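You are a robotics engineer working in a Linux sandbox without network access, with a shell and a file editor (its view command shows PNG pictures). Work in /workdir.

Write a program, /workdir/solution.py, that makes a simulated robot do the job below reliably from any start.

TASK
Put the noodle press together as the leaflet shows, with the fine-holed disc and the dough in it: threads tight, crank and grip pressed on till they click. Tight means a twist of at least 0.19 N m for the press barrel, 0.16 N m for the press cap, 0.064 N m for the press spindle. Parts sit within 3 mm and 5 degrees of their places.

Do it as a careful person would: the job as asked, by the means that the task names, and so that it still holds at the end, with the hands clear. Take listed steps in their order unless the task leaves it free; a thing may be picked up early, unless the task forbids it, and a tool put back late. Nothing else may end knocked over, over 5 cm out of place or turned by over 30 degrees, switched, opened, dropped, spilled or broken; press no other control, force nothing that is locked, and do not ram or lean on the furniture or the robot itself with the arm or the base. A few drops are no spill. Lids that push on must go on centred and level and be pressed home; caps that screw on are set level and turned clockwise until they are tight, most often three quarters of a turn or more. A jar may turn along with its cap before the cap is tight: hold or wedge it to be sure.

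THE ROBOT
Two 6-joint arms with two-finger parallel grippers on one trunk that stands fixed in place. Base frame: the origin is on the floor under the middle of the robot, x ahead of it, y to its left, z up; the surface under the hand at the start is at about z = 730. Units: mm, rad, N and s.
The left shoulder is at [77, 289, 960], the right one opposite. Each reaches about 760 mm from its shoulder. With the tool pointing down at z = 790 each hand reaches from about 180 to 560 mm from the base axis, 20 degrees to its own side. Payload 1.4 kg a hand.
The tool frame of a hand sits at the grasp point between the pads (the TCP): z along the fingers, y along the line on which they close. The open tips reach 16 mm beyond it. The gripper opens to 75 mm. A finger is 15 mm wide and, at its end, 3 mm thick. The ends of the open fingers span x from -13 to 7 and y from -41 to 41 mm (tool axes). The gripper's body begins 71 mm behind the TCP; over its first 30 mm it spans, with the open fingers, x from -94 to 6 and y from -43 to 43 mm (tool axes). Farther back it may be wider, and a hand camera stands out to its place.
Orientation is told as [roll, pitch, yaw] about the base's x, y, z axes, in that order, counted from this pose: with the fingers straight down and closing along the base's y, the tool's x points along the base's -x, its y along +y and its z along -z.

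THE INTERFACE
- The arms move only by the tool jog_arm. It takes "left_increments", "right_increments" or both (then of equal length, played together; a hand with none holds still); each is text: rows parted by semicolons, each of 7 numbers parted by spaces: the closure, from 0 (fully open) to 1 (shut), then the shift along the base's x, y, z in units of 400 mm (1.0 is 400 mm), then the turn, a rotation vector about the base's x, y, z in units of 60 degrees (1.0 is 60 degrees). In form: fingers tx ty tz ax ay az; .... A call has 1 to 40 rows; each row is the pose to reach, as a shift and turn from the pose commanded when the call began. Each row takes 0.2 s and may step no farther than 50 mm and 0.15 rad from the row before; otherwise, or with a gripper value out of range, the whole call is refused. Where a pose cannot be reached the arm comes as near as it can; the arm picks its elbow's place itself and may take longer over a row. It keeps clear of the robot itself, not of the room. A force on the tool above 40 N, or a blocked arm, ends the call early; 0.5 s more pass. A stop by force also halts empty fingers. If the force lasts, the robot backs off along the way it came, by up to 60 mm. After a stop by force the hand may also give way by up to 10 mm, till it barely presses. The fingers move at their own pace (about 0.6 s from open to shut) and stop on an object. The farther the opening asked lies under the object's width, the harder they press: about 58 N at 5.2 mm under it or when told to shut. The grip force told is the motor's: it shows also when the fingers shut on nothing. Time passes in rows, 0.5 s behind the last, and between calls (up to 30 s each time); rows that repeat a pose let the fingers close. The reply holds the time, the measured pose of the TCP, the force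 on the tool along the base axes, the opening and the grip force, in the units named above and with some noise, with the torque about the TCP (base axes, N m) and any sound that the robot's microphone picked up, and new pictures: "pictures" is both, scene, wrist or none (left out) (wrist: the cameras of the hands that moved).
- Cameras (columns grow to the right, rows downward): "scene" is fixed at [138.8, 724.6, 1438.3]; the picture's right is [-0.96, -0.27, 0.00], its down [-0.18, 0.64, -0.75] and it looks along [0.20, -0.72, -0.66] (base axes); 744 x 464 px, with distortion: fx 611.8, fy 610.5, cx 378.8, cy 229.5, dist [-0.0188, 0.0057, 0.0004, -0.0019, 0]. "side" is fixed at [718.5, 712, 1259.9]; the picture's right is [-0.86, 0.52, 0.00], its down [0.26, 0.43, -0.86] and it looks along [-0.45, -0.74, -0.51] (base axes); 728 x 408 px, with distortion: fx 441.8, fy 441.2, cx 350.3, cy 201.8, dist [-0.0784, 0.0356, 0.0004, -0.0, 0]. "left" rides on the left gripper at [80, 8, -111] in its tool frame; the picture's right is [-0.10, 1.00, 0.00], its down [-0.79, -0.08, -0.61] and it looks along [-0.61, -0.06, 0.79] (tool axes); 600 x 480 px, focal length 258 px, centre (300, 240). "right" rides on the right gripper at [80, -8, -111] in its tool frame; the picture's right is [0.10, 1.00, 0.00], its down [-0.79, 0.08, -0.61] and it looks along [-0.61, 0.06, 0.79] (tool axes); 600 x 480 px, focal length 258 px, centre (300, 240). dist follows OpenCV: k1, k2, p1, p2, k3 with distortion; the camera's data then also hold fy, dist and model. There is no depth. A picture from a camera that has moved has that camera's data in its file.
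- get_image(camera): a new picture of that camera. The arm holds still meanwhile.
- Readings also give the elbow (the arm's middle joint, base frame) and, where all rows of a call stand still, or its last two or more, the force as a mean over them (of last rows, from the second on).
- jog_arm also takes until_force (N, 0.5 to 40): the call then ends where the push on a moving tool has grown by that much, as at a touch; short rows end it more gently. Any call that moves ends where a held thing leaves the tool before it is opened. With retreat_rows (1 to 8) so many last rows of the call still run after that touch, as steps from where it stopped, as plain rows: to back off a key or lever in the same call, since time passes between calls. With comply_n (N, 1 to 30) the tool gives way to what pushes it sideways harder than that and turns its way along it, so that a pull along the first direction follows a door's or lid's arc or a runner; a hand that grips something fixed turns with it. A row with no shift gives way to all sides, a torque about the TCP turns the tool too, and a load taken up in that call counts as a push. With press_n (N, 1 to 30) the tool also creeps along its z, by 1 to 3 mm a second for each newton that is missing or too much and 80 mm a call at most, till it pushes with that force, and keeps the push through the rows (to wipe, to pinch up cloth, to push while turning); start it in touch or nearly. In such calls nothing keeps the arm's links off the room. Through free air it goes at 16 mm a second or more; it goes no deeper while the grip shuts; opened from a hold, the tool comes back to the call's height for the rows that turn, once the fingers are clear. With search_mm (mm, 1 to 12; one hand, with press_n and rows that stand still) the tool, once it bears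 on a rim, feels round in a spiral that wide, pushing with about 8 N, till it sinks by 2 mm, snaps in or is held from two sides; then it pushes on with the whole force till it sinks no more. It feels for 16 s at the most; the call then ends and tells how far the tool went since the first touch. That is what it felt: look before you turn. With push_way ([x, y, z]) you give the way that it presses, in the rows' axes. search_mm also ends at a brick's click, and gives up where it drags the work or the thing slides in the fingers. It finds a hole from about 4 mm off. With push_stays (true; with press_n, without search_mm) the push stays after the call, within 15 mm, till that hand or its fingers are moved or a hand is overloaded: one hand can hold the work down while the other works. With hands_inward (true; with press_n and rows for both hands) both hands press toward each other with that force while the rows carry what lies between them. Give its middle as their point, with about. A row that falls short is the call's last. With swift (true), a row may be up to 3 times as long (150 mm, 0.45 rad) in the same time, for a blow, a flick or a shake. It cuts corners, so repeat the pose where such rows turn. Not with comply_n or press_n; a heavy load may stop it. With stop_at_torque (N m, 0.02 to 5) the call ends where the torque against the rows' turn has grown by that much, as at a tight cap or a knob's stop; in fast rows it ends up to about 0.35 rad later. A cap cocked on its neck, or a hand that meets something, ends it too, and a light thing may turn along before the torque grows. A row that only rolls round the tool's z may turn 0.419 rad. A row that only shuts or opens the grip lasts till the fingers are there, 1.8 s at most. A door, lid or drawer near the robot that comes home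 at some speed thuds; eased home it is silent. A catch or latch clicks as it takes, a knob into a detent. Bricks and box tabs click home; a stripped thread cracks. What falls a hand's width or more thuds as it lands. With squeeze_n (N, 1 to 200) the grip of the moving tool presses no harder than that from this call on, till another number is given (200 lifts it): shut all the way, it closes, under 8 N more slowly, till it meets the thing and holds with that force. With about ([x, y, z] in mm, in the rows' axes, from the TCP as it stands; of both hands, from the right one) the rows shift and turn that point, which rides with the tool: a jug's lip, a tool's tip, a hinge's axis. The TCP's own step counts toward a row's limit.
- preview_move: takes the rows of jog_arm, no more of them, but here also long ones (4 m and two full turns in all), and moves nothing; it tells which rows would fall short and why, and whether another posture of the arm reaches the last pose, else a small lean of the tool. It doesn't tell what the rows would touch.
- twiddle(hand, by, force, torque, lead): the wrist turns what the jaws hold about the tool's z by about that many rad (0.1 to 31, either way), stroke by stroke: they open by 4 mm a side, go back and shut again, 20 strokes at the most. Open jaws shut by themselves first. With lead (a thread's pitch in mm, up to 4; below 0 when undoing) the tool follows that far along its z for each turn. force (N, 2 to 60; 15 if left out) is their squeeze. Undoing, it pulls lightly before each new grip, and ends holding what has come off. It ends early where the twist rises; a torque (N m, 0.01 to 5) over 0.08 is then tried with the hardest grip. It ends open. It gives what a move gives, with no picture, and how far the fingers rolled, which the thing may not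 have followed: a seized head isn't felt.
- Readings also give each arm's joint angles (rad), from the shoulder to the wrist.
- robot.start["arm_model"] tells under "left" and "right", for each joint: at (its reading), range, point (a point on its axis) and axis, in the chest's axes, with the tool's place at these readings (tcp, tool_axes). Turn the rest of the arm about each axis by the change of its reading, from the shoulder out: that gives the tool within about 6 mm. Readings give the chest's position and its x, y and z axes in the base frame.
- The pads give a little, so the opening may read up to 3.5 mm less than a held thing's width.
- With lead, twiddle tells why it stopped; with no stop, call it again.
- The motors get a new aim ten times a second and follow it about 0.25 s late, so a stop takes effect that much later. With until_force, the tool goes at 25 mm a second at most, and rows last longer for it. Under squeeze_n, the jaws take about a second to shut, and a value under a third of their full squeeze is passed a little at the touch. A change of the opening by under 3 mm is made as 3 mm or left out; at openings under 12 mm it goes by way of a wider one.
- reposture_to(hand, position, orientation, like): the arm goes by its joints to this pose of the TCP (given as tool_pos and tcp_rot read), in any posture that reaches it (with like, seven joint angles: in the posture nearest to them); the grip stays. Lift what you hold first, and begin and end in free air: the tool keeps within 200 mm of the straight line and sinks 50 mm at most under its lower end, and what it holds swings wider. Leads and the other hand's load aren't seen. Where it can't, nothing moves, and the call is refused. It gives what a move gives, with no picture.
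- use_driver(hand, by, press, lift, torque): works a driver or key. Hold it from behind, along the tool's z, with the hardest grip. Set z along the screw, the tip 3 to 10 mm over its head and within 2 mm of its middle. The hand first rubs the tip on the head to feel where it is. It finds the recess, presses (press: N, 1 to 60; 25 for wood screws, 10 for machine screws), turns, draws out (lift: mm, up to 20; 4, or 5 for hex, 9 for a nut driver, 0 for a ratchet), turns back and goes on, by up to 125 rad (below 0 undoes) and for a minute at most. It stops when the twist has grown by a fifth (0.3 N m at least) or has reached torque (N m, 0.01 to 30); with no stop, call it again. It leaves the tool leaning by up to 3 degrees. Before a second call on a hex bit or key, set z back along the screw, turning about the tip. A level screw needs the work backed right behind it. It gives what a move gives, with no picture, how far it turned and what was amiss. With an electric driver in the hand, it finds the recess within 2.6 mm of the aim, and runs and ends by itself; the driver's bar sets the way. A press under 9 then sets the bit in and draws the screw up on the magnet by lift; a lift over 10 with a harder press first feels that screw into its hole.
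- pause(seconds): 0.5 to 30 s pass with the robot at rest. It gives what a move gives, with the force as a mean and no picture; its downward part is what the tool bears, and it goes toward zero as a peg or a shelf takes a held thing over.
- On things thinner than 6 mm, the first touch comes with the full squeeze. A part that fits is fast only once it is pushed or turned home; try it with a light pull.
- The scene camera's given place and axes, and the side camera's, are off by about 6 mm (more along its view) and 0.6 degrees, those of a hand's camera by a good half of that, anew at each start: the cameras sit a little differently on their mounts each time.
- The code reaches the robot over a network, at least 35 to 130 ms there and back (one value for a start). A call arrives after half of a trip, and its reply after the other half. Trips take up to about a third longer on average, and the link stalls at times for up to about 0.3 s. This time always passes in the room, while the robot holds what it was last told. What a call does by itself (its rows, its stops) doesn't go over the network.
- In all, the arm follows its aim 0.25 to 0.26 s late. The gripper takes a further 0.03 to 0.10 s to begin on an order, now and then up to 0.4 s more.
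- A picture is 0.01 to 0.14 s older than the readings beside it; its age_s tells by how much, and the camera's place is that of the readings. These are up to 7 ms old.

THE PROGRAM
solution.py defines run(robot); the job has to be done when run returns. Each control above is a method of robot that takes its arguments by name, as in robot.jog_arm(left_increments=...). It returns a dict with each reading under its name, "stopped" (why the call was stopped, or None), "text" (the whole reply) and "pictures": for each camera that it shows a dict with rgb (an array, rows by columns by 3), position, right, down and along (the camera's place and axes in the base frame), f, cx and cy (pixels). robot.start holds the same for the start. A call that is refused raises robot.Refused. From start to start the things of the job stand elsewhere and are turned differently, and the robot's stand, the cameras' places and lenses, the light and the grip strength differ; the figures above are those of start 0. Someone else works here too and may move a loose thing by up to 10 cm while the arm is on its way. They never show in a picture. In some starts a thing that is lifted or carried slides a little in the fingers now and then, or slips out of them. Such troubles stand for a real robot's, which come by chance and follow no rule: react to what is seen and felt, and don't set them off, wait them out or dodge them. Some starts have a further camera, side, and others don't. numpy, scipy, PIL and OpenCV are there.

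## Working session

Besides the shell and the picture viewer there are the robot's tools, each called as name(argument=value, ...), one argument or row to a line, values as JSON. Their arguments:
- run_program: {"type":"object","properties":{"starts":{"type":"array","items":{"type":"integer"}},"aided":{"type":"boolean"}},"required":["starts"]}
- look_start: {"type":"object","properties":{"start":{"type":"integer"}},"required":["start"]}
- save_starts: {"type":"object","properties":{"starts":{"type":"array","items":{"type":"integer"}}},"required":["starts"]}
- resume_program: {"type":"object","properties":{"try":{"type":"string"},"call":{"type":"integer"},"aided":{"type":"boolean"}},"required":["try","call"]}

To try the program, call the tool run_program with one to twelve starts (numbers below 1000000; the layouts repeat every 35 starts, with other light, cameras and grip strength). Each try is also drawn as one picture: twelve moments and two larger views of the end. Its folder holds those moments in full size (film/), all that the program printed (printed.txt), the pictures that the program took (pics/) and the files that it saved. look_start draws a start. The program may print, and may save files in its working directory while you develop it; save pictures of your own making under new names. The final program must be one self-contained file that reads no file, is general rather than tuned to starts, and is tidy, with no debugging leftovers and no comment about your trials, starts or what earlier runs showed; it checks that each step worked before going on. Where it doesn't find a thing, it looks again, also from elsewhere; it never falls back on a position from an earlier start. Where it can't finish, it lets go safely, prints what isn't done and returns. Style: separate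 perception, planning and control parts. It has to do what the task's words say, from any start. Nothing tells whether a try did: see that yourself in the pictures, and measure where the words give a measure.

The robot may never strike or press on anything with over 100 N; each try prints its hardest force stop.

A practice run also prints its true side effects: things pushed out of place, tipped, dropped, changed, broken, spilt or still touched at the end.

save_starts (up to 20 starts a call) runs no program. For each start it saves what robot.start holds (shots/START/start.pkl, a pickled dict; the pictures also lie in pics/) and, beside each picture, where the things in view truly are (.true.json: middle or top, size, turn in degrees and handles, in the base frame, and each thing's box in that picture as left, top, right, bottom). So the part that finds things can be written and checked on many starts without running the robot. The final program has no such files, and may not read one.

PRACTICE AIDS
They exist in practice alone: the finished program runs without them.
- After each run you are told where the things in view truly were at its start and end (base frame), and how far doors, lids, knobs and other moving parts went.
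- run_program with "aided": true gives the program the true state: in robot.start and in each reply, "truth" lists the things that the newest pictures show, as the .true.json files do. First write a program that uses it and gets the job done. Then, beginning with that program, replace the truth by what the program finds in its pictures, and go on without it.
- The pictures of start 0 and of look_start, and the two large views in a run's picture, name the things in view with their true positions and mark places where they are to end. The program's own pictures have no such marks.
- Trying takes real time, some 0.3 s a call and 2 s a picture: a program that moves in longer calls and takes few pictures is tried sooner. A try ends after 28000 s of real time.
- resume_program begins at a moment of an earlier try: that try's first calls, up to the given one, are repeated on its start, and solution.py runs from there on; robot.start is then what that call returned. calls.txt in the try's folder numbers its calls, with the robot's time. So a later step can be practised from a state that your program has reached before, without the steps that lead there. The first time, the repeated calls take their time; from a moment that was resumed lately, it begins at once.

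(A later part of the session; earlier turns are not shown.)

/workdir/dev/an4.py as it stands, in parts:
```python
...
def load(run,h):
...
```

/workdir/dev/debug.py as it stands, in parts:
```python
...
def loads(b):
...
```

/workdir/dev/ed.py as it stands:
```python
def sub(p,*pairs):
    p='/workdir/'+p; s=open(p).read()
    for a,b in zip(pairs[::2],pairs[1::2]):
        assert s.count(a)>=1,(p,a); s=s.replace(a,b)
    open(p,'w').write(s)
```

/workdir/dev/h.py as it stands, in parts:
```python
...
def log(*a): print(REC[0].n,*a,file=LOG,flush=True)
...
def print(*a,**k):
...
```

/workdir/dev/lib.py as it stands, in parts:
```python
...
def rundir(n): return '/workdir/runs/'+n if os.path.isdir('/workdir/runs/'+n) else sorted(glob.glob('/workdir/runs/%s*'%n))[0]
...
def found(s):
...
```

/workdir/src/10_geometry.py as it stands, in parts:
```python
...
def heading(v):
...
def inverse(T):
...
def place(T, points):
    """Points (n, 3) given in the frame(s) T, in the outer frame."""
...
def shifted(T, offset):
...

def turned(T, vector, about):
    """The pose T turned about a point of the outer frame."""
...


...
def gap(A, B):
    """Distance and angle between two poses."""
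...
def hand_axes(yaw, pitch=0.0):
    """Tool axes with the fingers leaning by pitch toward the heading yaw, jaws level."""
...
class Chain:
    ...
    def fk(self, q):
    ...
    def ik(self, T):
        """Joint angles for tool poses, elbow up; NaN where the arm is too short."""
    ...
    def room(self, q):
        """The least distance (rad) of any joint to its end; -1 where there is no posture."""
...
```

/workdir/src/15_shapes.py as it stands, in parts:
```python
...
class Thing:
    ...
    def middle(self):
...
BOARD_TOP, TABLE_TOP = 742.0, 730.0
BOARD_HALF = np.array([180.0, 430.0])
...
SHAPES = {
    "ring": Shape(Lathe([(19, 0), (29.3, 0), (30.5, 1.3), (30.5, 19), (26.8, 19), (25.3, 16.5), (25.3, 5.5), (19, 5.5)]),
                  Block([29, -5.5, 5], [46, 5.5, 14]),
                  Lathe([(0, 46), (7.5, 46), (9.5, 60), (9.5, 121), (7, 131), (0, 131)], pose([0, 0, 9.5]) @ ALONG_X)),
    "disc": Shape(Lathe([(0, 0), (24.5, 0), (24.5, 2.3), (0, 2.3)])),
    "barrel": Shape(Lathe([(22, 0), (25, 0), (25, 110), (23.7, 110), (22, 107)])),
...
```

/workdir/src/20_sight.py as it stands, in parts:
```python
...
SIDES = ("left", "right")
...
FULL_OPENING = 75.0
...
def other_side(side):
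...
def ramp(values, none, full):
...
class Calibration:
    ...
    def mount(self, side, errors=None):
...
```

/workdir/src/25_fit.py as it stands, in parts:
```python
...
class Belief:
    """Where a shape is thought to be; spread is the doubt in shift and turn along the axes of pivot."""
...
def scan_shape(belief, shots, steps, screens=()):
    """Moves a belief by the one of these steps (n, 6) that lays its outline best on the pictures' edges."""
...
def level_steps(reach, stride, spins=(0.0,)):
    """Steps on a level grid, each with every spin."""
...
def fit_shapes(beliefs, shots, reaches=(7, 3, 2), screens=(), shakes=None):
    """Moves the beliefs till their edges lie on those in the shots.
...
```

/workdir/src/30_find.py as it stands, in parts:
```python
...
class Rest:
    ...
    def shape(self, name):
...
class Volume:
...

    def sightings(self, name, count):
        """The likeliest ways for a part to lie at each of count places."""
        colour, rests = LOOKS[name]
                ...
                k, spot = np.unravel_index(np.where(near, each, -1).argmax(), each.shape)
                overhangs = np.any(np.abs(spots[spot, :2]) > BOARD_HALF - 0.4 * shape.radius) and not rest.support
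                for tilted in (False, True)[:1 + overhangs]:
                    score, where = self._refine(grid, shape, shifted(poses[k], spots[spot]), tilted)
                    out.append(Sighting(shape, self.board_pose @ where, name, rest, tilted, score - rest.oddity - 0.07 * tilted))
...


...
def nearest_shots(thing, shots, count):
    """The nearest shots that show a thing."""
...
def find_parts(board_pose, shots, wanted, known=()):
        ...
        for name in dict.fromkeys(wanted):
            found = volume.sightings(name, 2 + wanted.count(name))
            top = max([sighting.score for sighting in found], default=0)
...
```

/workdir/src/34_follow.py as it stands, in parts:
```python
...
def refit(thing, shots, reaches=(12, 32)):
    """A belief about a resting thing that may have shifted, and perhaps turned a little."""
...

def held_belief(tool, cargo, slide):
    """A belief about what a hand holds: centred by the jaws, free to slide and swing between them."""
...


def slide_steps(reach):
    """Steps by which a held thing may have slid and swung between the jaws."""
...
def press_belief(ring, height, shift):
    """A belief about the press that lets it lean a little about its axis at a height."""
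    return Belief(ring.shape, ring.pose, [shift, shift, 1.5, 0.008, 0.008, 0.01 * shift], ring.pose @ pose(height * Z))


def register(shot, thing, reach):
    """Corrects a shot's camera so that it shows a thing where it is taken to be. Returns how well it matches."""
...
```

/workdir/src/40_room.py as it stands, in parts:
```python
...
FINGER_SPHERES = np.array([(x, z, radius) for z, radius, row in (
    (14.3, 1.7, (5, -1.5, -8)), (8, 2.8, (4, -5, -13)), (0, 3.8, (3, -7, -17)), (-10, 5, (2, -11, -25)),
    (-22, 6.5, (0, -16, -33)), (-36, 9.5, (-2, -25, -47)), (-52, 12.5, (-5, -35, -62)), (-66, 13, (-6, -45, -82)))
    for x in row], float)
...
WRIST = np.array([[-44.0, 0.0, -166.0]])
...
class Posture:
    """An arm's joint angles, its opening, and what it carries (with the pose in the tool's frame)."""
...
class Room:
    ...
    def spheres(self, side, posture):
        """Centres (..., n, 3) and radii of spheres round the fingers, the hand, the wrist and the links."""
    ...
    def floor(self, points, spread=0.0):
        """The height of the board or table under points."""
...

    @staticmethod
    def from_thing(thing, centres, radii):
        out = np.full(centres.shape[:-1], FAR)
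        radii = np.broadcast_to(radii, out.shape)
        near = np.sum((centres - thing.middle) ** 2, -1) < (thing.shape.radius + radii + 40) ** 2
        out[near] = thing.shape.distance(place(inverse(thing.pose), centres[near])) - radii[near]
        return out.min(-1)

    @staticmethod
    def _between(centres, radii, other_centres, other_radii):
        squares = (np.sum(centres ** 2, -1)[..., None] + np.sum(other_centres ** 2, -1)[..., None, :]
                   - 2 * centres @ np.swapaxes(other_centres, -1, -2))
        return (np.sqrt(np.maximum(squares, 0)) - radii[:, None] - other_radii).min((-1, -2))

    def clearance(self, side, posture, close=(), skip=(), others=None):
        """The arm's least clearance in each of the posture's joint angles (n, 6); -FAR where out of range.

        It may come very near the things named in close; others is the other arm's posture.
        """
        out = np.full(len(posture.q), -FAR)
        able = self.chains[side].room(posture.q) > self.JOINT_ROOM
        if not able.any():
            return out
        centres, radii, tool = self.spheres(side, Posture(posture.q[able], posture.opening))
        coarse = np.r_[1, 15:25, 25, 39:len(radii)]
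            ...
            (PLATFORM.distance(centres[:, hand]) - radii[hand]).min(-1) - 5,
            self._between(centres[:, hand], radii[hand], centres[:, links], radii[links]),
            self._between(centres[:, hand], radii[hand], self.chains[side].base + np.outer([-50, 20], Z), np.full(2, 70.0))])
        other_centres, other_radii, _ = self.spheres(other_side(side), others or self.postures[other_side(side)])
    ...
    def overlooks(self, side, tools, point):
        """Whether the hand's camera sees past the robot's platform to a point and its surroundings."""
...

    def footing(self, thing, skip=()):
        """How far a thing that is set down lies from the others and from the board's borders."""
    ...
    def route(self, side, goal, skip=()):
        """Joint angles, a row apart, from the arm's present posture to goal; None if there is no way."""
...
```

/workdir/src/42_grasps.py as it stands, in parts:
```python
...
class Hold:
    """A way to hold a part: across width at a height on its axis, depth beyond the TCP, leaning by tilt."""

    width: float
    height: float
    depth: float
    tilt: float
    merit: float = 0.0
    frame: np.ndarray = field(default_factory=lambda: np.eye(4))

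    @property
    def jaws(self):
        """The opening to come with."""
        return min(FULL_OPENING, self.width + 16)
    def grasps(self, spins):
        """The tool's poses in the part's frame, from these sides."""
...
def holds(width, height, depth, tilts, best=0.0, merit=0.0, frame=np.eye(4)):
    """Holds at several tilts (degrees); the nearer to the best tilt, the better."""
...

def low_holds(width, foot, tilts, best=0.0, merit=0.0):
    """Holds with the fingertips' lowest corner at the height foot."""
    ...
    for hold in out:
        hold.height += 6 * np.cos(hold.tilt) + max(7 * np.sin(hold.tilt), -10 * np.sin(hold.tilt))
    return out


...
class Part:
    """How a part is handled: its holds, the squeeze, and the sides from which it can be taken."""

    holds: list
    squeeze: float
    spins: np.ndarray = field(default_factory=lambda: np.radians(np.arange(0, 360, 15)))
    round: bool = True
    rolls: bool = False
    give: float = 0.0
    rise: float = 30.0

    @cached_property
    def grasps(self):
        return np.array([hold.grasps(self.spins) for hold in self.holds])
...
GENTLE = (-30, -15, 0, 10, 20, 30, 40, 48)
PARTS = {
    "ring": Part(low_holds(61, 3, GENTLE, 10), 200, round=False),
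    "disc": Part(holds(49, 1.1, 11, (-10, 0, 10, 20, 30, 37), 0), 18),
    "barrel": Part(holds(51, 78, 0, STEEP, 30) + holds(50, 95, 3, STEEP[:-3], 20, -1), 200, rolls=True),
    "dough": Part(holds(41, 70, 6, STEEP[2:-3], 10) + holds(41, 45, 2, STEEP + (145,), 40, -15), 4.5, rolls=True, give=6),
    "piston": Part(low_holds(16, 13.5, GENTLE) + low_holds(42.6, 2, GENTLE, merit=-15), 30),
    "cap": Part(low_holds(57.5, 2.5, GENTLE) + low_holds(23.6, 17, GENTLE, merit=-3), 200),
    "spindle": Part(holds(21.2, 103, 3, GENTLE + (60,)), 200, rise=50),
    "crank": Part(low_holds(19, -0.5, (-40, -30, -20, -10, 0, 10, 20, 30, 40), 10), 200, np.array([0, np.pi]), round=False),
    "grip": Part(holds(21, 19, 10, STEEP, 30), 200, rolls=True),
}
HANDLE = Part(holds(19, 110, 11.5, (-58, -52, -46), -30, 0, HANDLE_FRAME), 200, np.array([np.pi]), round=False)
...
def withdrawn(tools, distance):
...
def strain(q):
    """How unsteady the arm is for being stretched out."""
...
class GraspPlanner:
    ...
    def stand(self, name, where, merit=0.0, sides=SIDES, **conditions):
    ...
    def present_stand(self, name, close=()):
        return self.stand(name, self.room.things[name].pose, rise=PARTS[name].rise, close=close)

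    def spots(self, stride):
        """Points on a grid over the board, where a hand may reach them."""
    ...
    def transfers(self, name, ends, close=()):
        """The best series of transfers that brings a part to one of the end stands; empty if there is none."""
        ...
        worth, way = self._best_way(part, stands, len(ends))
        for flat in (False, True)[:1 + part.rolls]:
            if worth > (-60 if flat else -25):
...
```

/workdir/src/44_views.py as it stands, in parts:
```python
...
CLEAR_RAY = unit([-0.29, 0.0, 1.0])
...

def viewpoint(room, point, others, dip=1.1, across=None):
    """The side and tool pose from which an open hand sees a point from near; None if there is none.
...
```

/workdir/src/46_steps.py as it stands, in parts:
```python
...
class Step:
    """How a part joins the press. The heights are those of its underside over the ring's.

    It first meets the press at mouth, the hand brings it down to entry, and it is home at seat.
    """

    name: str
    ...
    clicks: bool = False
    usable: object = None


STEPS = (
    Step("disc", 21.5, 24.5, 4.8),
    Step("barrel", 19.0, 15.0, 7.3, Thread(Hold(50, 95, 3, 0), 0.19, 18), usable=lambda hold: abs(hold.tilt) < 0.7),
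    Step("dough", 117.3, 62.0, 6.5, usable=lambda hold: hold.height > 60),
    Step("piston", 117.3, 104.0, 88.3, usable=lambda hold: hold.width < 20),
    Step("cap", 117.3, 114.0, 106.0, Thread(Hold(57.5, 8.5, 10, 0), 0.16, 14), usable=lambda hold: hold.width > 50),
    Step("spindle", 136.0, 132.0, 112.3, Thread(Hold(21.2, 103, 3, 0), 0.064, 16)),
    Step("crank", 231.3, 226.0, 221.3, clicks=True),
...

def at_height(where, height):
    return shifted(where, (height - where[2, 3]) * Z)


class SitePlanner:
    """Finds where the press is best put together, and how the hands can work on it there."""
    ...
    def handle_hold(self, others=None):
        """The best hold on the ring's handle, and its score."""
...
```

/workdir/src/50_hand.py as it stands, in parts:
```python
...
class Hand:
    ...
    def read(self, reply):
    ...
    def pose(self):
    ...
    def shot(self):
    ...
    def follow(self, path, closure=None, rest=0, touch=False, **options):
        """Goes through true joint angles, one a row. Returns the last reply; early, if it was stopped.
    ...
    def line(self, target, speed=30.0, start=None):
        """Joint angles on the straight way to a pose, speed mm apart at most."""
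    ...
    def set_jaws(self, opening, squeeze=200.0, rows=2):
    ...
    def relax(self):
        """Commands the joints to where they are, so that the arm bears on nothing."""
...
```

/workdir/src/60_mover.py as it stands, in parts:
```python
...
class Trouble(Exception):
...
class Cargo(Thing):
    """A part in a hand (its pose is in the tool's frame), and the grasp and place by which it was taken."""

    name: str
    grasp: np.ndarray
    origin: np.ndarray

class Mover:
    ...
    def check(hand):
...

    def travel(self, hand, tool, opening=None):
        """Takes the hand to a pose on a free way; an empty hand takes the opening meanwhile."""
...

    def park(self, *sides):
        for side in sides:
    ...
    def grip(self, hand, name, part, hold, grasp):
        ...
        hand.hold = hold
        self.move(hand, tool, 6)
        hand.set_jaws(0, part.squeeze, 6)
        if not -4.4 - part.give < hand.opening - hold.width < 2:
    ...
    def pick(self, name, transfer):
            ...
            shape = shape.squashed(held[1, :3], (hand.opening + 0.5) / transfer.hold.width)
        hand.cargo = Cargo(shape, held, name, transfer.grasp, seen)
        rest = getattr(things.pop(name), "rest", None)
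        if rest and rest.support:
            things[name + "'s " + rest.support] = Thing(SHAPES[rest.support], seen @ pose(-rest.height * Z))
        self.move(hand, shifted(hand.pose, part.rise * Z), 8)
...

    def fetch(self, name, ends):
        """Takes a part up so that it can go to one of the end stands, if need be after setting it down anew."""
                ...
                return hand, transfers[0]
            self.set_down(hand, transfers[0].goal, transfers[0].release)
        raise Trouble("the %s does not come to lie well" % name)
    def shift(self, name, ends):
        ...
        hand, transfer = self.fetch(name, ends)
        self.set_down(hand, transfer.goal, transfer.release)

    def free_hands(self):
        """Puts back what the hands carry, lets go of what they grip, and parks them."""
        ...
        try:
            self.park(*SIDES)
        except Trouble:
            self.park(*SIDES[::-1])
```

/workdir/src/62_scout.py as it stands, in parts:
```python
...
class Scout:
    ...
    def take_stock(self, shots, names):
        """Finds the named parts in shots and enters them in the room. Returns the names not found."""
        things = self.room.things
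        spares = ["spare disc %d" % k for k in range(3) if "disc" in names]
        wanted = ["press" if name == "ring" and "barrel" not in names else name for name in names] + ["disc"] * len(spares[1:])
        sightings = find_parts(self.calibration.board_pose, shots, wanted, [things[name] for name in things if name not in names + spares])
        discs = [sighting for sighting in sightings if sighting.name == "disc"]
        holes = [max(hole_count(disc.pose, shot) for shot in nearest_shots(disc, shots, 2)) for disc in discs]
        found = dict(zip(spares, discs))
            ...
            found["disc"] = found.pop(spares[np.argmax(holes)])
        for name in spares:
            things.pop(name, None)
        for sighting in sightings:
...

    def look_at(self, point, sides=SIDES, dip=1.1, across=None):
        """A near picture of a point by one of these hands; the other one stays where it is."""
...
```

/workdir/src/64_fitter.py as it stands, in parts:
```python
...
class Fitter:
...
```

View /workdir/dev/v/a.jpg

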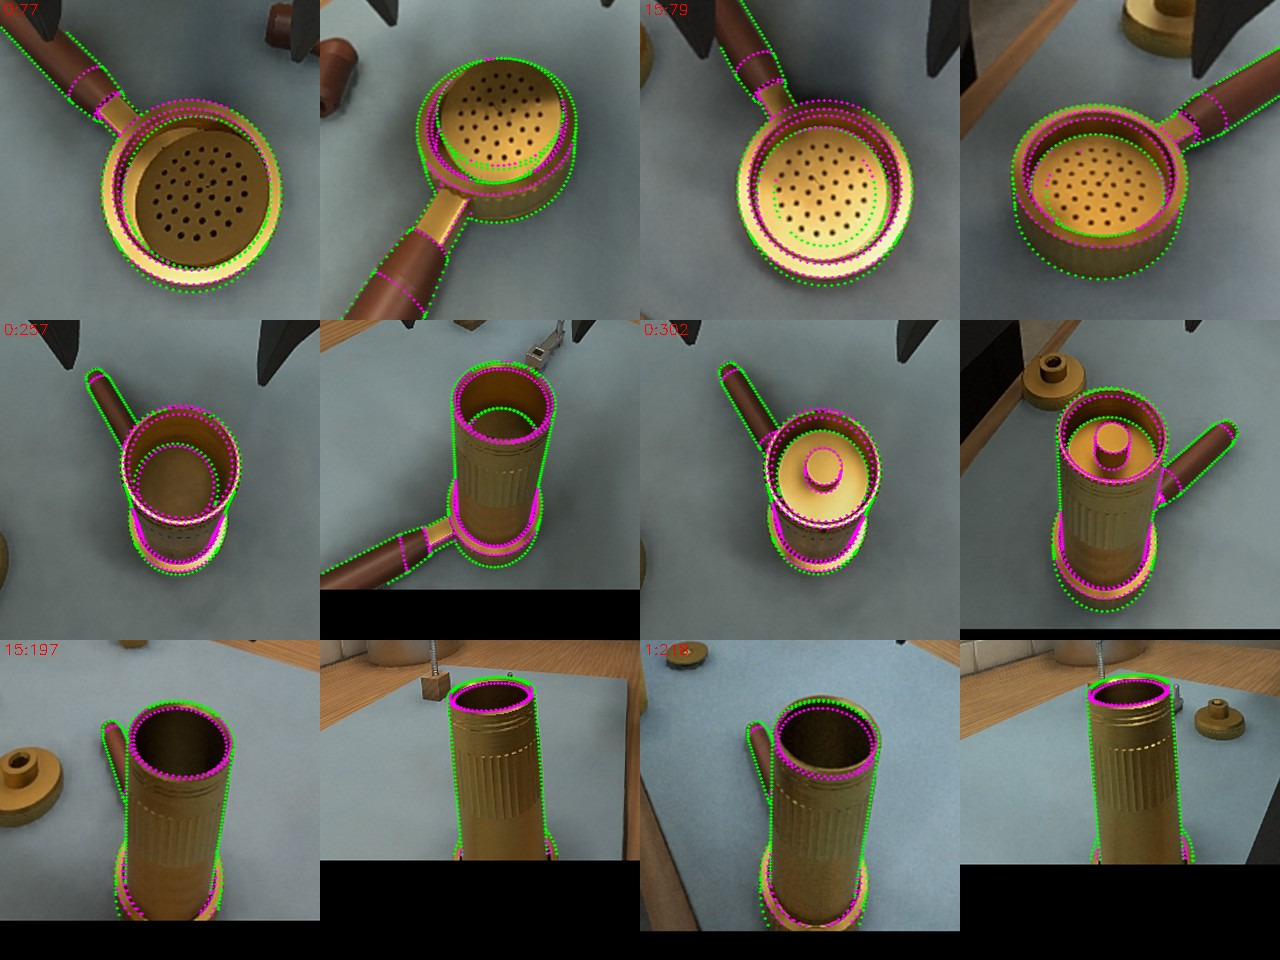

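```bash
cd /workdir/dev && cat >> lib.py <<'E'
def job_at(run,mark):
    import base64
    return loads(base64.b64decode(open(rundir(run)+'/state_%s.txt'%mark).read()))[1]
E
cat > t1.py <<'E'
from lib import *
j=job_at('024_start15','barrel_on'); room=j.room; ring=room.things['ring']; print(ring.pose[:3,3],np.degrees(heading(ring.pose[:3,0])))
print({n:t.middle.round() for n,t in room.things.items()})
ch=room.chains['left']
for h in HANDLE.holds:
    T=ring.pose@h.grasps(HANDLE.spins); way=np.vstack([T,withdrawn(T,20),withdrawn(T,45)]); q=ch.ik(way)
    print(np.degrees(h.tilt),q[0],ch.room(q),room.clearance('left',Posture(q,h.jaws),skip=('ring',),others=j.grasps.parked['right']))
    c,r,_=room.spheres('left',Posture(q,h.jaws)); print('   ',{n:room.from_thing(t,c,r).min().round() for n,t in room.things.items()})
E
python3 t1.py
```

```text
[ 307.63 -192.93  743.87] 54.05904463404892
{'spare disc 1': array([329., 222., 746.]), 'spare disc 2': array([331.,  51., 749.]), 'dough': array([537.,  -9., 782.]), 'piston': array([466., 271., 752.]), 'cap': array([307., -69., 759.]), 'spindle': array([ 519., -407.,  800.]), 'grip': array([273.,   9., 755.]), 'crank': array([ 406., -412.,  759.]), 'ring': array([ 337., -152.,  802.]), "disc's post": array([328., 139., 747.])}
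-58.00000000000001 [ 0.8   1.07  1.08  0.88  1.02 -1.36] [0.66 0.61 0.53] [ 8.93 25.92 37.77]
    {'spare disc 1': np.float64(80.0), 'spare disc 2': np.float64(80.0), 'dough': np.float64(28.0), 'piston': np.float64(80.0), 'cap': np.float64(23.0), 'spindle': np.float64(80.0), 'grip': np.float64(80.0), 'crank': np.float64(80.0), 'ring': np.float64(8.0), "disc's post": np.float64(80.0)}
-52.0 [ 0.77  1.07  1.12  0.85  0.92 -1.39] [0.67 0.63 0.55] [ 8.66 23.67 30.64]
    {'spare disc 1': np.float64(80.0), 'spare disc 2': np.float64(80.0), 'dough': np.float64(24.0), 'piston': np.float64(80.0), 'cap': np.float64(23.0), 'spindle': np.float64(80.0), 'grip': np.float64(80.0), 'crank': np.float64(80.0), 'ring': np.float64(8.0), "disc's post": np.float64(80.0)}
-46.0 [ 0.73  1.08  1.13  0.83  0.81 -1.42] [0.64 0.6  0.55] [ 8.46 22.88 24.94]
    {'spare disc 1': np.float64(80.0), 'spare disc 2': np.float64(80.0), 'dough': np.float64(23.0), 'piston': np.float64(80.0), 'cap': np.float64(23.0), 'spindle': np.float64(80.0), 'grip': np.float64(80.0), 'crank': np.float64(80.0), 'ring': np.float64(8.0), "disc's post": np.float64(80.0)}
```

```bash
cd /workdir/dev && cat >> t1.py <<'E'
print(j.sites.handle_hold(), j.sites.handle_hold(j.mover.hands['right'].posture)[1])
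for h in HANDLE.holds:
    T=ring.pose@h.grasps(HANDLE.spins); q=ch.ik(T); print(room.from_thing(ring,*room.spheres('left',Posture(q,h.width+3))[:2]), ch.fk(q)[0,:3,3])
print(room.floor(ring.pose[None,:3,3]))
E
python3 t1.py | tail -8; grep -A3 "^--- 10[12] " ../runs/024_start15/texts.txt | grep "^---" | cut -c1-200
```

```text
(Hold(width=19, height=110, depth=11.5, tilt=np.float64(-0.8028514559173916), merit=-1.3333333333333333, frame=array([[ 0. ,  0. ,  1. ,  0. ],
       [ 0. ,  1. ,  0. ,  0. ],
       [-1. ,  0. ,  0. ,  9.5],
       [ 0. ,  0. ,  0. ,  1. ]])), np.float64(10.74431343884286)) 10.74431343884286
[1.45] [375.72 -98.97 763.43]
[1.45] [376.3  -98.17 762.75]
[1.45] [376.84 -97.44 761.96]
[742.]
--- 101 jog_arm {'right_increments': '6 rows, last 0.120000 -0.040373 0.065342 0.104103 0.013617 -0.007835 -0.001004', 'pictures': 'none'}
--- 102 jog_arm {'right_increments': '27 rows, last 0.120000 -0.148513 -0.551148 0.234929 0.697920 -0.607383 -2.426984', 'pictures': 'none'}
```

```bash
cd /workdir/dev && cat > th.py <<'E'
import pickle,sys
# th.py RUN name [from to]: truth history of a thing (changes only)
L=pickle.load(open('/workdir/runs/%s/log.pkl'%sys.argv[1],'rb')); last=None
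a,b=(int(x) for x in sys.argv[3:5]) if len(sys.argv)>3 else (0,9999)
for n,d in enumerate(L):
    for t in d.get('truth') or []:
        if sys.argv[2] in t['name'] and a<=n<=b:
            k=(t['centre'],t['yaw'],t['tilt'])
            if k!=last: print(n,k,t['foot_top_z']); last=k
E
python3 th.py 024_start0 fine-holed 69 200; python3 th.py 024_start0 "press barrel" 0 140; python3 th.py 024_start0 "crank grip" 0 1000;  python3 th.py 024_start1 "fine-holed" 100 210
```

```text
69 ([407.0, -91.0, 768.0], -127.0, 0) [767.0, 770.0]
70 ([405.0, -89.0, 755.0], -129.0, 22) [741.0, 769.0]
83 ([408.0, -89.0, 755.0], -127.0, 22) [741.0, 769.0]
84 ([400.0, -94.0, 778.0], -127.0, 23) [764.0, 792.0]
86 ([303.0, -196.0, 788.0], -153.0, 22) [774.0, 802.0]
87 ([301.0, -196.0, 755.0], -153.0, 22) [741.0, 769.0]
160 ([301.0, -196.0, 755.0], -152.0, 20) [742.0, 768.0]
165 ([302.0, -192.0, 747.0], -150.0, 0) [746.0, 748.0]
180 ([303.0, -193.0, 750.0], -151.0, 2) [748.0, 752.0]
181 ([304.0, -194.0, 747.0], -151.0, 0) [746.0, 748.0]
182 ([303.0, -193.0, 747.0], -151.0, 0) [746.0, 748.0]
188 ([303.0, -193.0, 747.0], -150.0, 0) [746.0, 748.0]
193 ([303.0, -193.0, 747.0], -151.0, 0) [746.0, 749.0]
199 ([303.0, -194.0, 747.0], -151.0, 0) [746.0, 749.0]
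0 ([290.0, 0.0, 767.0], 54.0, 90) [742.0, 792.0]
48 ([290.0, 0.0, 767.0], 151.0, 90) [742.0, 792.0]
49 ([268.0, 12.0, 767.0], 151.0, 90) [733.0, 801.0]
0 ([472.0, -31.0, 753.0], 129.0, 88) [741.0, 765.0]
73 ([491.0, -79.0, 753.0], 117.0, 88) [741.0, 765.0]
100 ([254.0, -121.0, 761.0], -66.0, 0) [760.0, 762.0]
173 ([254.0, -121.0, 761.0], -66.0, 2) [759.0, 763.0]
175 ([254.0, -121.0, 761.0], -66.0, 0) [760.0, 762.0]
178 ([251.0, -123.0, 761.0], -65.0, 0) [760.0, 762.0]
184 ([250.0, -123.0, 761.0], -65.0, 0) [760.0, 762.0]
185 ([250.0, -124.0, 761.0], -65.0, 0) [760.0, 762.0]
188 ([262.0, -111.0, 761.0], -65.0, 1) [759.0, 763.0]
191 ([252.0, -122.0, 761.0], -65.0, 0) [760.0, 762.0]
194 ([244.0, -132.0, 747.0], -65.0, 0) [746.0, 748.0]
204 ([247.0, -128.0, 747.0], -66.0, 1) [746.0, 749.0]
207 ([251.0, -128.0, 751.0], -64.0, 3) [748.0, 753.0]
208 ([250.0, -128.0, 747.0], -65.0, 0) [746.0, 748.0]
209 ([250.0, -127.0, 747.0], -65.0, 0) [746.0, 748.0]
```

```bash
cd /workdir/dev && python3 - <<'E'
from ed import sub
# ---------- finding
sub('src/30_find.py','''    def sightings(self, name, count):
        """The likeliest ways for a part to lie at each of count places."""''','''    def sightings(self, name, count, fallen):
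        """The likeliest ways for a part to lie at each of count places; one that has fallen may lean on anything."""''',
'''                overhangs = np.any(np.abs(spots[spot, :2]) > BOARD_HALF - 0.4 * shape.radius) and not rest.support
                for tilted in (False, True)[:1 + overhangs]:
''','''                overhangs = np.any(np.abs(spots[spot, :2]) > BOARD_HALF - 0.4 * shape.radius)
                for tilted in (False, True) if (overhangs or fallen) and not rest.support else (False,):
''','volume.sightings(name, 2 + wanted.count(name))','volume.sightings(name, 2 + wanted.count(name), bool(known))')
sub('src/34_follow.py','''def held_belief(''','''def still_there(thing, shots):
    """Whether the shots show a resting thing about where it was; if so its pose is brought up to date."""
    shots = nearest_shots(thing, shots, 4)
    belief = refit(thing, shots, (9,))
    if belief.match > 0.6:
        thing.pose = belief.pose
    return belief.match > 0.6


def held_belief(''','''Belief(ring.shape, ring.pose, [shift, shift, 1.5, 0.008''','''Belief(ring.shape, ring.pose, [shift, shift, 1 + shift / 4, 0.008''',
'''def register(''','''def find_press(press, shot, height, screens=()):
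    """A belief about the press from one shot, which may show it well off its place."""
    belief = press_belief(press, height, 8)
    scan_shape(belief, [shot], level_steps(21, 1.5, (-0.08, -0.04, 0, 0.04, 0.08)), screens)
    fit_shapes([belief], [shot], (5, 3, 2), screens)
    return belief


def register(''')
# ---------- room
sub('src/40_room.py','''            self._between(centres[:, hand], radii[hand], centres[:, links], radii[links]),
''','''            np.linalg.norm((place(tool, WRIST)[:, 0] - self.chains[side].base)[:, :2], axis=1) - 60,
            self._between(centres[:, hand], radii[hand], centres[:, links], radii[links]),
''','''    def footing(self''','''    def grounded(self, thing):
        """The thing's pose, raised if it is thought to lie below the board's or the table's top."""
        points = place(thing.pose, thing.shape.corners)
        return shifted(thing.pose, max(0.0, (self.floor(points, -5.0) - points[:, 2]).max()) * Z)

    def footing(self''')
sub('src/42_grasps.py','''    """A way to hold a part: across width at a height on its axis, depth beyond the TCP, leaning by tilt."""
''','''    """A way to hold a part: across width at a height on its axis, depth beyond the TCP, leaning by tilt.

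    The hand aims lower by the length dig, so that the fingertips are sure to bear on the board.
    """
''','''    frame: np.ndarray = field(default_factory=lambda: np.eye(4))

    @property
    def jaws''','''    frame: np.ndarray = field(default_factory=lambda: np.eye(4))
    dig: float = 0.0

    @property
    def jaws''',
'''def low_holds(width, foot, tilts, best=0.0, merit=0.0):''','''def low_holds(width, foot, tilts, best=0.0, merit=0.0, dig=0.0):''',
'''-10 * np.sin(hold.tilt))
    return out''','''-10 * np.sin(hold.tilt))
        hold.dig = dig
    return out''',
'''    """How a part is handled: its holds, the squeeze, and the sides from which it can be taken."""
''','''    """How a part is handled: its holds, the squeeze, and the sides from which it can be taken.

    lies lists whether it can be set down upright (False) and on its side (True). It yields to the jaws by
    give, is lifted clear by rise, and in the press the jaws may open by leeway.
    """
''','''    rolls: bool = False
''','''    lies: tuple = (False,)
''','''    rise: float = 30.0

''','''    rise: float = 30.0
    leeway: float = 16.0

''',
'''(-10, 0, 10, 20, 30, 37), 0), 18),''','''(-10, 0, 10, 20, 30, 37), 0) + low_holds(49, 1.3, (0, 7), 0, -20, dig=6), 18, lies=(), leeway=6),''',
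'''20, -1), 200, rolls=True),''','''20, -1), 200, lies=(False, True)),''','''4.5, rolls=True, give=6),''','''4.5, lies=(False, True), give=6),''',
'''merit=-15), 30),''','''merit=-15), 30, leeway=9),''',
'''Part(holds(21.2, 103, 3, GENTLE + (60,)), 200, rise=50),''','''Part(holds(21.2, 103, 3, GENTLE + (60,)) + holds(21.2, 103, 12, (-105, -90, -75, -60, -45, 45, 60, 75, 90, 105), 0, -5),
                    200, lies=(True,), rise=50),''',
'''low_holds(19, -0.5, (-40, -30, -20, -10, 0, 10, 20, 30, 40), 10)''','''low_holds(19, 1.5, (-40, -30, -20, -10, 0, 10, 20, 30, 40), 5)''',
'''STEEP, 30), 200, rolls=True),''','''STEEP, 30), 200, lies=(False, True)),''',
'''self.stand(name, self.room.things[name].pose, rise''','''self.stand(name, self.room.grounded(self.room.things[name]), rise''',
'''for flat in (False, True)[:1 + part.rolls]:''','''for flat in part.lies:''')
# ---------- views
s=open('/workdir/src/44_views.py').read(); i=s.index('def viewpoint(')
s=s[:i]+'''def viewpoints(room, point, size, others, dip, across=None):
    """Sides and tool poses, the best first, from which an open hand sees what lies within size of a point.

    others gives, for each side that may look, the posture of the other arm. The view should go down by the
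    angle dip and, seen from above, run square to the direction across.
    """
    yaws, pitches, ranges = (a.ravel() for a in np.meshgrid(
        np.radians(np.arange(0, 360, 12)), np.radians(np.arange(-20, 81, 10)), max(180, 2.9 * size) + np.array([0, 30, 60, 90, 130, 180])))
    axes = hand_axes(yaws, pitches)
    rays = axes @ CLEAR_RAY
    merit = -ranges / 25 - 7 * np.abs(np.arcsin(-rays[:, 2]) - dip)
    if across is not None:
        merit += 12 * np.abs(np.sin(heading(rays) - heading(across)))
    options = []
    for side, other in others.items():
        tools = pose(point - ranges[:, None] * rays - axes @ room.calibration.mount(side)[:3, 3], axes)
        q = room.chains[side].ik(tools)
        good = (room.clearance(side, Posture(q), others=other) >= room.WIDE) & room.overlooks(side, tools, point)
        centres, radii = (a[2 * len(FINGER_SPHERES):] for a in room.spheres(other_side(side), other)[:2])
        nearest = point - np.clip(rays @ (point - centres).T, 0, ranges[:, None])[..., None] * rays[:, None]
        hidden = ramp((np.linalg.norm(nearest - centres, axis=-1) - radii).min(1), 25, 0)
        score = (merit + 10 * np.minimum(room.chains[side].room(q), 0.3) - 0.5 * np.abs(q[:, 5]) - strain(q) - 20 * hidden
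                 + 3 * room.overlooks(side, tools, at_height(pose(point), BOARD_TOP)[:3, 3]))
        options += [(score[k], side, tools[k]) for k in np.flatnonzero(good)]
    chosen = []
    for _, side, tool in sorted(options, key=lambda option: -option[0]):
        if len(chosen) < 6 and all(side != other or gap(tool, near)[0] > 70 for other, near in chosen):
            chosen.append((side, tool))
    return chosen
'''
open('/workdir/src/44_views.py','w').write(s)
sub('src/46_steps.py','''def at_height(where, height):
    return shifted(where, (height - where[2, 3]) * Z)


''','','''Step("disc", 21.5, 24.5, 4.8),''','''Step("disc", 19.0, 27.0, 4.8, likeness=0.65),''',
'''62.0, 6.5, usable''','''62.0, 6.5, likeness=0.3, usable''','''114.0, 106.0''','''114.0, 107.0''','''136.0, 132.0, 112.3''','''137.0, 131.0, 112.3''',
'''    usable: object = None
''','''    likeness: float = 0.45
    usable: object = None
''','''and it is home at seat.
''','''and it is home at seat.
    There at least the share likeness of its edges shows.
''')
sub('src/10_geometry.py','''def turned(T''','''def at_height(T, height):
    return shifted(T, (height - T[2, 3]) * Z)


def turned(T''')
# ---------- mover
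s=open('/workdir/src/60_mover.py').read()
def cut(s,a,b,new):
    i=s.index(a); j=s.index(b,i) if b else len(s); return s[:i]+new+s[j:]
s=s.replace('''and the grasp and place by which it was taken."""

    name: str
    grasp: np.ndarray
    origin: np.ndarray''','''the grasp by which it was taken, and how it lay."""

    name: str
    grasp: np.ndarray
    origin: Thing''')
s=cut(s,'    def travel(','    def park(','''    def way_to(self, hand, tool, opening=None):
        """Joint angles on a free way to a pose, or None; an empty hand is to take the opening meanwhile."""
        self.room.postures = {side: each.posture for side, each in self.hands.items()}
        if opening is not None:
            self.room.postures[hand.side].opening = max(opening, hand.opening)
        return self.room.route(hand.side, hand.chain.ik(tool))

    def travel(self, hand, tool, opening=None, path=None):
        """Takes the hand to a pose on a free way."""
        path = self.way_to(hand, tool, opening) if path is None else path
        if path is None:
            raise Trouble("there is no free way for the %s hand" % hand.side)
        hand.follow(path, None if opening is None else 1 - opening / FULL_OPENING)
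        self.check(hand)

    def draw_off(self, hand, tool):
        """Takes the hand straight toward a pose, as far as the arm can go."""
        path = hand.line(tool, 8)
        path = path[np.cumprod(hand.chain.room(path) > 0.04) > 0]
        if len(path) and hand.follow(path)["stopped"]:
            self.check(hand)

''')
s=s.replace('''        self.move(hand, tool, 6)
        hand.set_jaws(0''','''        self.move(hand, shifted(tool, -hold.dig * Z), 6, touch=hold.dig > 0)
        hand.set_jaws(0''')
s=s.replace('''        hand.cargo = Cargo(shape, held, name, transfer.grasp, seen)
        rest = getattr(things.pop(name), "rest", None)
''','''        hand.cargo = Cargo(shape, held, name, transfer.grasp, things.pop(name))
        rest = getattr(hand.cargo.origin, "rest", None)
''').replace('''things[name + "'s " + rest.support] =''','''things[name + "'s support"] =''')
s=cut(s,'    @staticmethod\n    def look_in_hand','    def fetch(','''    @staticmethod
    def look_in_hand(hand):
        """Finds how the cargo sits in the fingers."""
        belief, shots = held_belief(hand.pose, hand.cargo, 3.0), [hand.shot()]
        scan_shape(belief, shots, slide_steps(7.5))
        fit_shapes([belief], shots, (5, 3, 2))
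        hand.cargo.pose = inverse(hand.pose) @ belief.pose

    def let_go(self, hand, opening=None):
        """Opens the hand and draws it away."""
        hand.set_jaws(opening or hand.hold.jaws)
        hand.hold = hand.cargo = None
        self.draw_off(hand, withdrawn(hand.pose, self.planner.STAND_OFF))

    def set_down(self, hand, thing, release):
        """Sets the hand's cargo down to lie as thing; release is the tool's pose there if nothing has slid."""
        cargo = hand.cargo
        self.travel(hand, shifted(release @ inverse(cargo.pose @ cargo.grasp), PARTS[cargo.name].rise * Z))
        self.look_in_hand(hand)
        self.move(hand, shifted(release @ inverse(cargo.pose @ cargo.grasp), -3 * Z), 5, touch=True)
        self.room.things[cargo.name] = thing
        self.let_go(hand)

''')
s=s.replace('self.set_down(hand, transfers[0].goal, transfers[0].release)','self.set_down(hand, Thing(SHAPES[name], transfers[0].goal), transfers[0].release)').replace('self.set_down(hand, transfer.goal, transfer.release)','self.set_down(hand, Thing(self.room.things.get(name, hand.cargo.origin).shape, transfer.goal), transfer.release)'.replace('self.room.things.get(name, hand.cargo.origin).shape','hand.cargo.origin.shape'))
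s=cut(s,'    def free_hands(','        try:\n            self.park(*SIDES)','''    def put_back(self, hand):
        """Lifts the cargo clear of everything and lays it where it was taken from."""
        cargo, things = hand.cargo, self.room.things
        points = place(hand.pose @ cargo.pose, cargo.shape.corners)
        lifts = [lift for lift in (15, 40, 65) if all(self.room.from_thing(thing, points + lift * Z, 0.0) > 8 for thing in things.values())]
        self.draw_off(hand, shifted(hand.pose, min(lifts, default=65) * Z))
        self.set_down(hand, cargo.origin, cargo.origin.pose @ cargo.grasp)
        if getattr(cargo.origin, "rest", None) and cargo.origin.rest.support:
            del things[cargo.name + "'s support"]

    def free_hands(self):
        """Lets go of what the hands grip, puts back what they carry, and parks them."""
        for hand in sorted(self.hands.values(), key=lambda hand: hand.cargo is not None):
            hand.relax()
            try:
                if hand.cargo:
                    self.put_back(hand)
                else:
                    if hand.hold:
                        self.let_go(hand)
                    self.park(hand.side)
            except Trouble as trouble:
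                print("While freeing the hands: %s." % trouble)
            if hand.hold:
                self.let_go(hand)
''')
open('/workdir/src/60_mover.py','w').write(s)
# ---------- scout
s=open('/workdir/src/62_scout.py').read()
s=s.replace('''        """Finds the named parts in shots and enters them in the room. Returns the names not found."""
        things = self.room.things
''','''        """Finds the named parts in shots and enters them in the room. Returns the names not found."""
        things = self.room.things
        bare = "barrel" in names
        names = [name for name in names if name not in things or not still_there(things[name], shots)]
        if not names:
            return []
''').replace('''and "barrel" not in names else''','''and not bare else''').replace('''        for name in spares:
            things.pop(name, None)''','''        for name in set(spares + names) - {"ring"}:
            things.pop(name, None)''')
s=cut(s,'    def look_at(',None,'''    def look_at(self, point, size, sides, dip, across=None):
        """A near picture of what lies within size of a point, by one of these hands; the other one stays where it is."""
        hands = self.mover.hands
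        for side, tool in viewpoints(self.room, point, size, {side: hands[other_side(side)].posture for side in sides}, dip, across):
            path = self.mover.way_to(hands[side], tool, FULL_OPENING)
            if path is not None:
                self.mover.travel(hands[side], tool, FULL_OPENING, path)
                return hands[side].shot()
        raise Trouble("no hand can look at %s" % np.rint(point))
''')
open('/workdir/src/62_scout.py','w').write(s)
E
```

```text
(no output)
```

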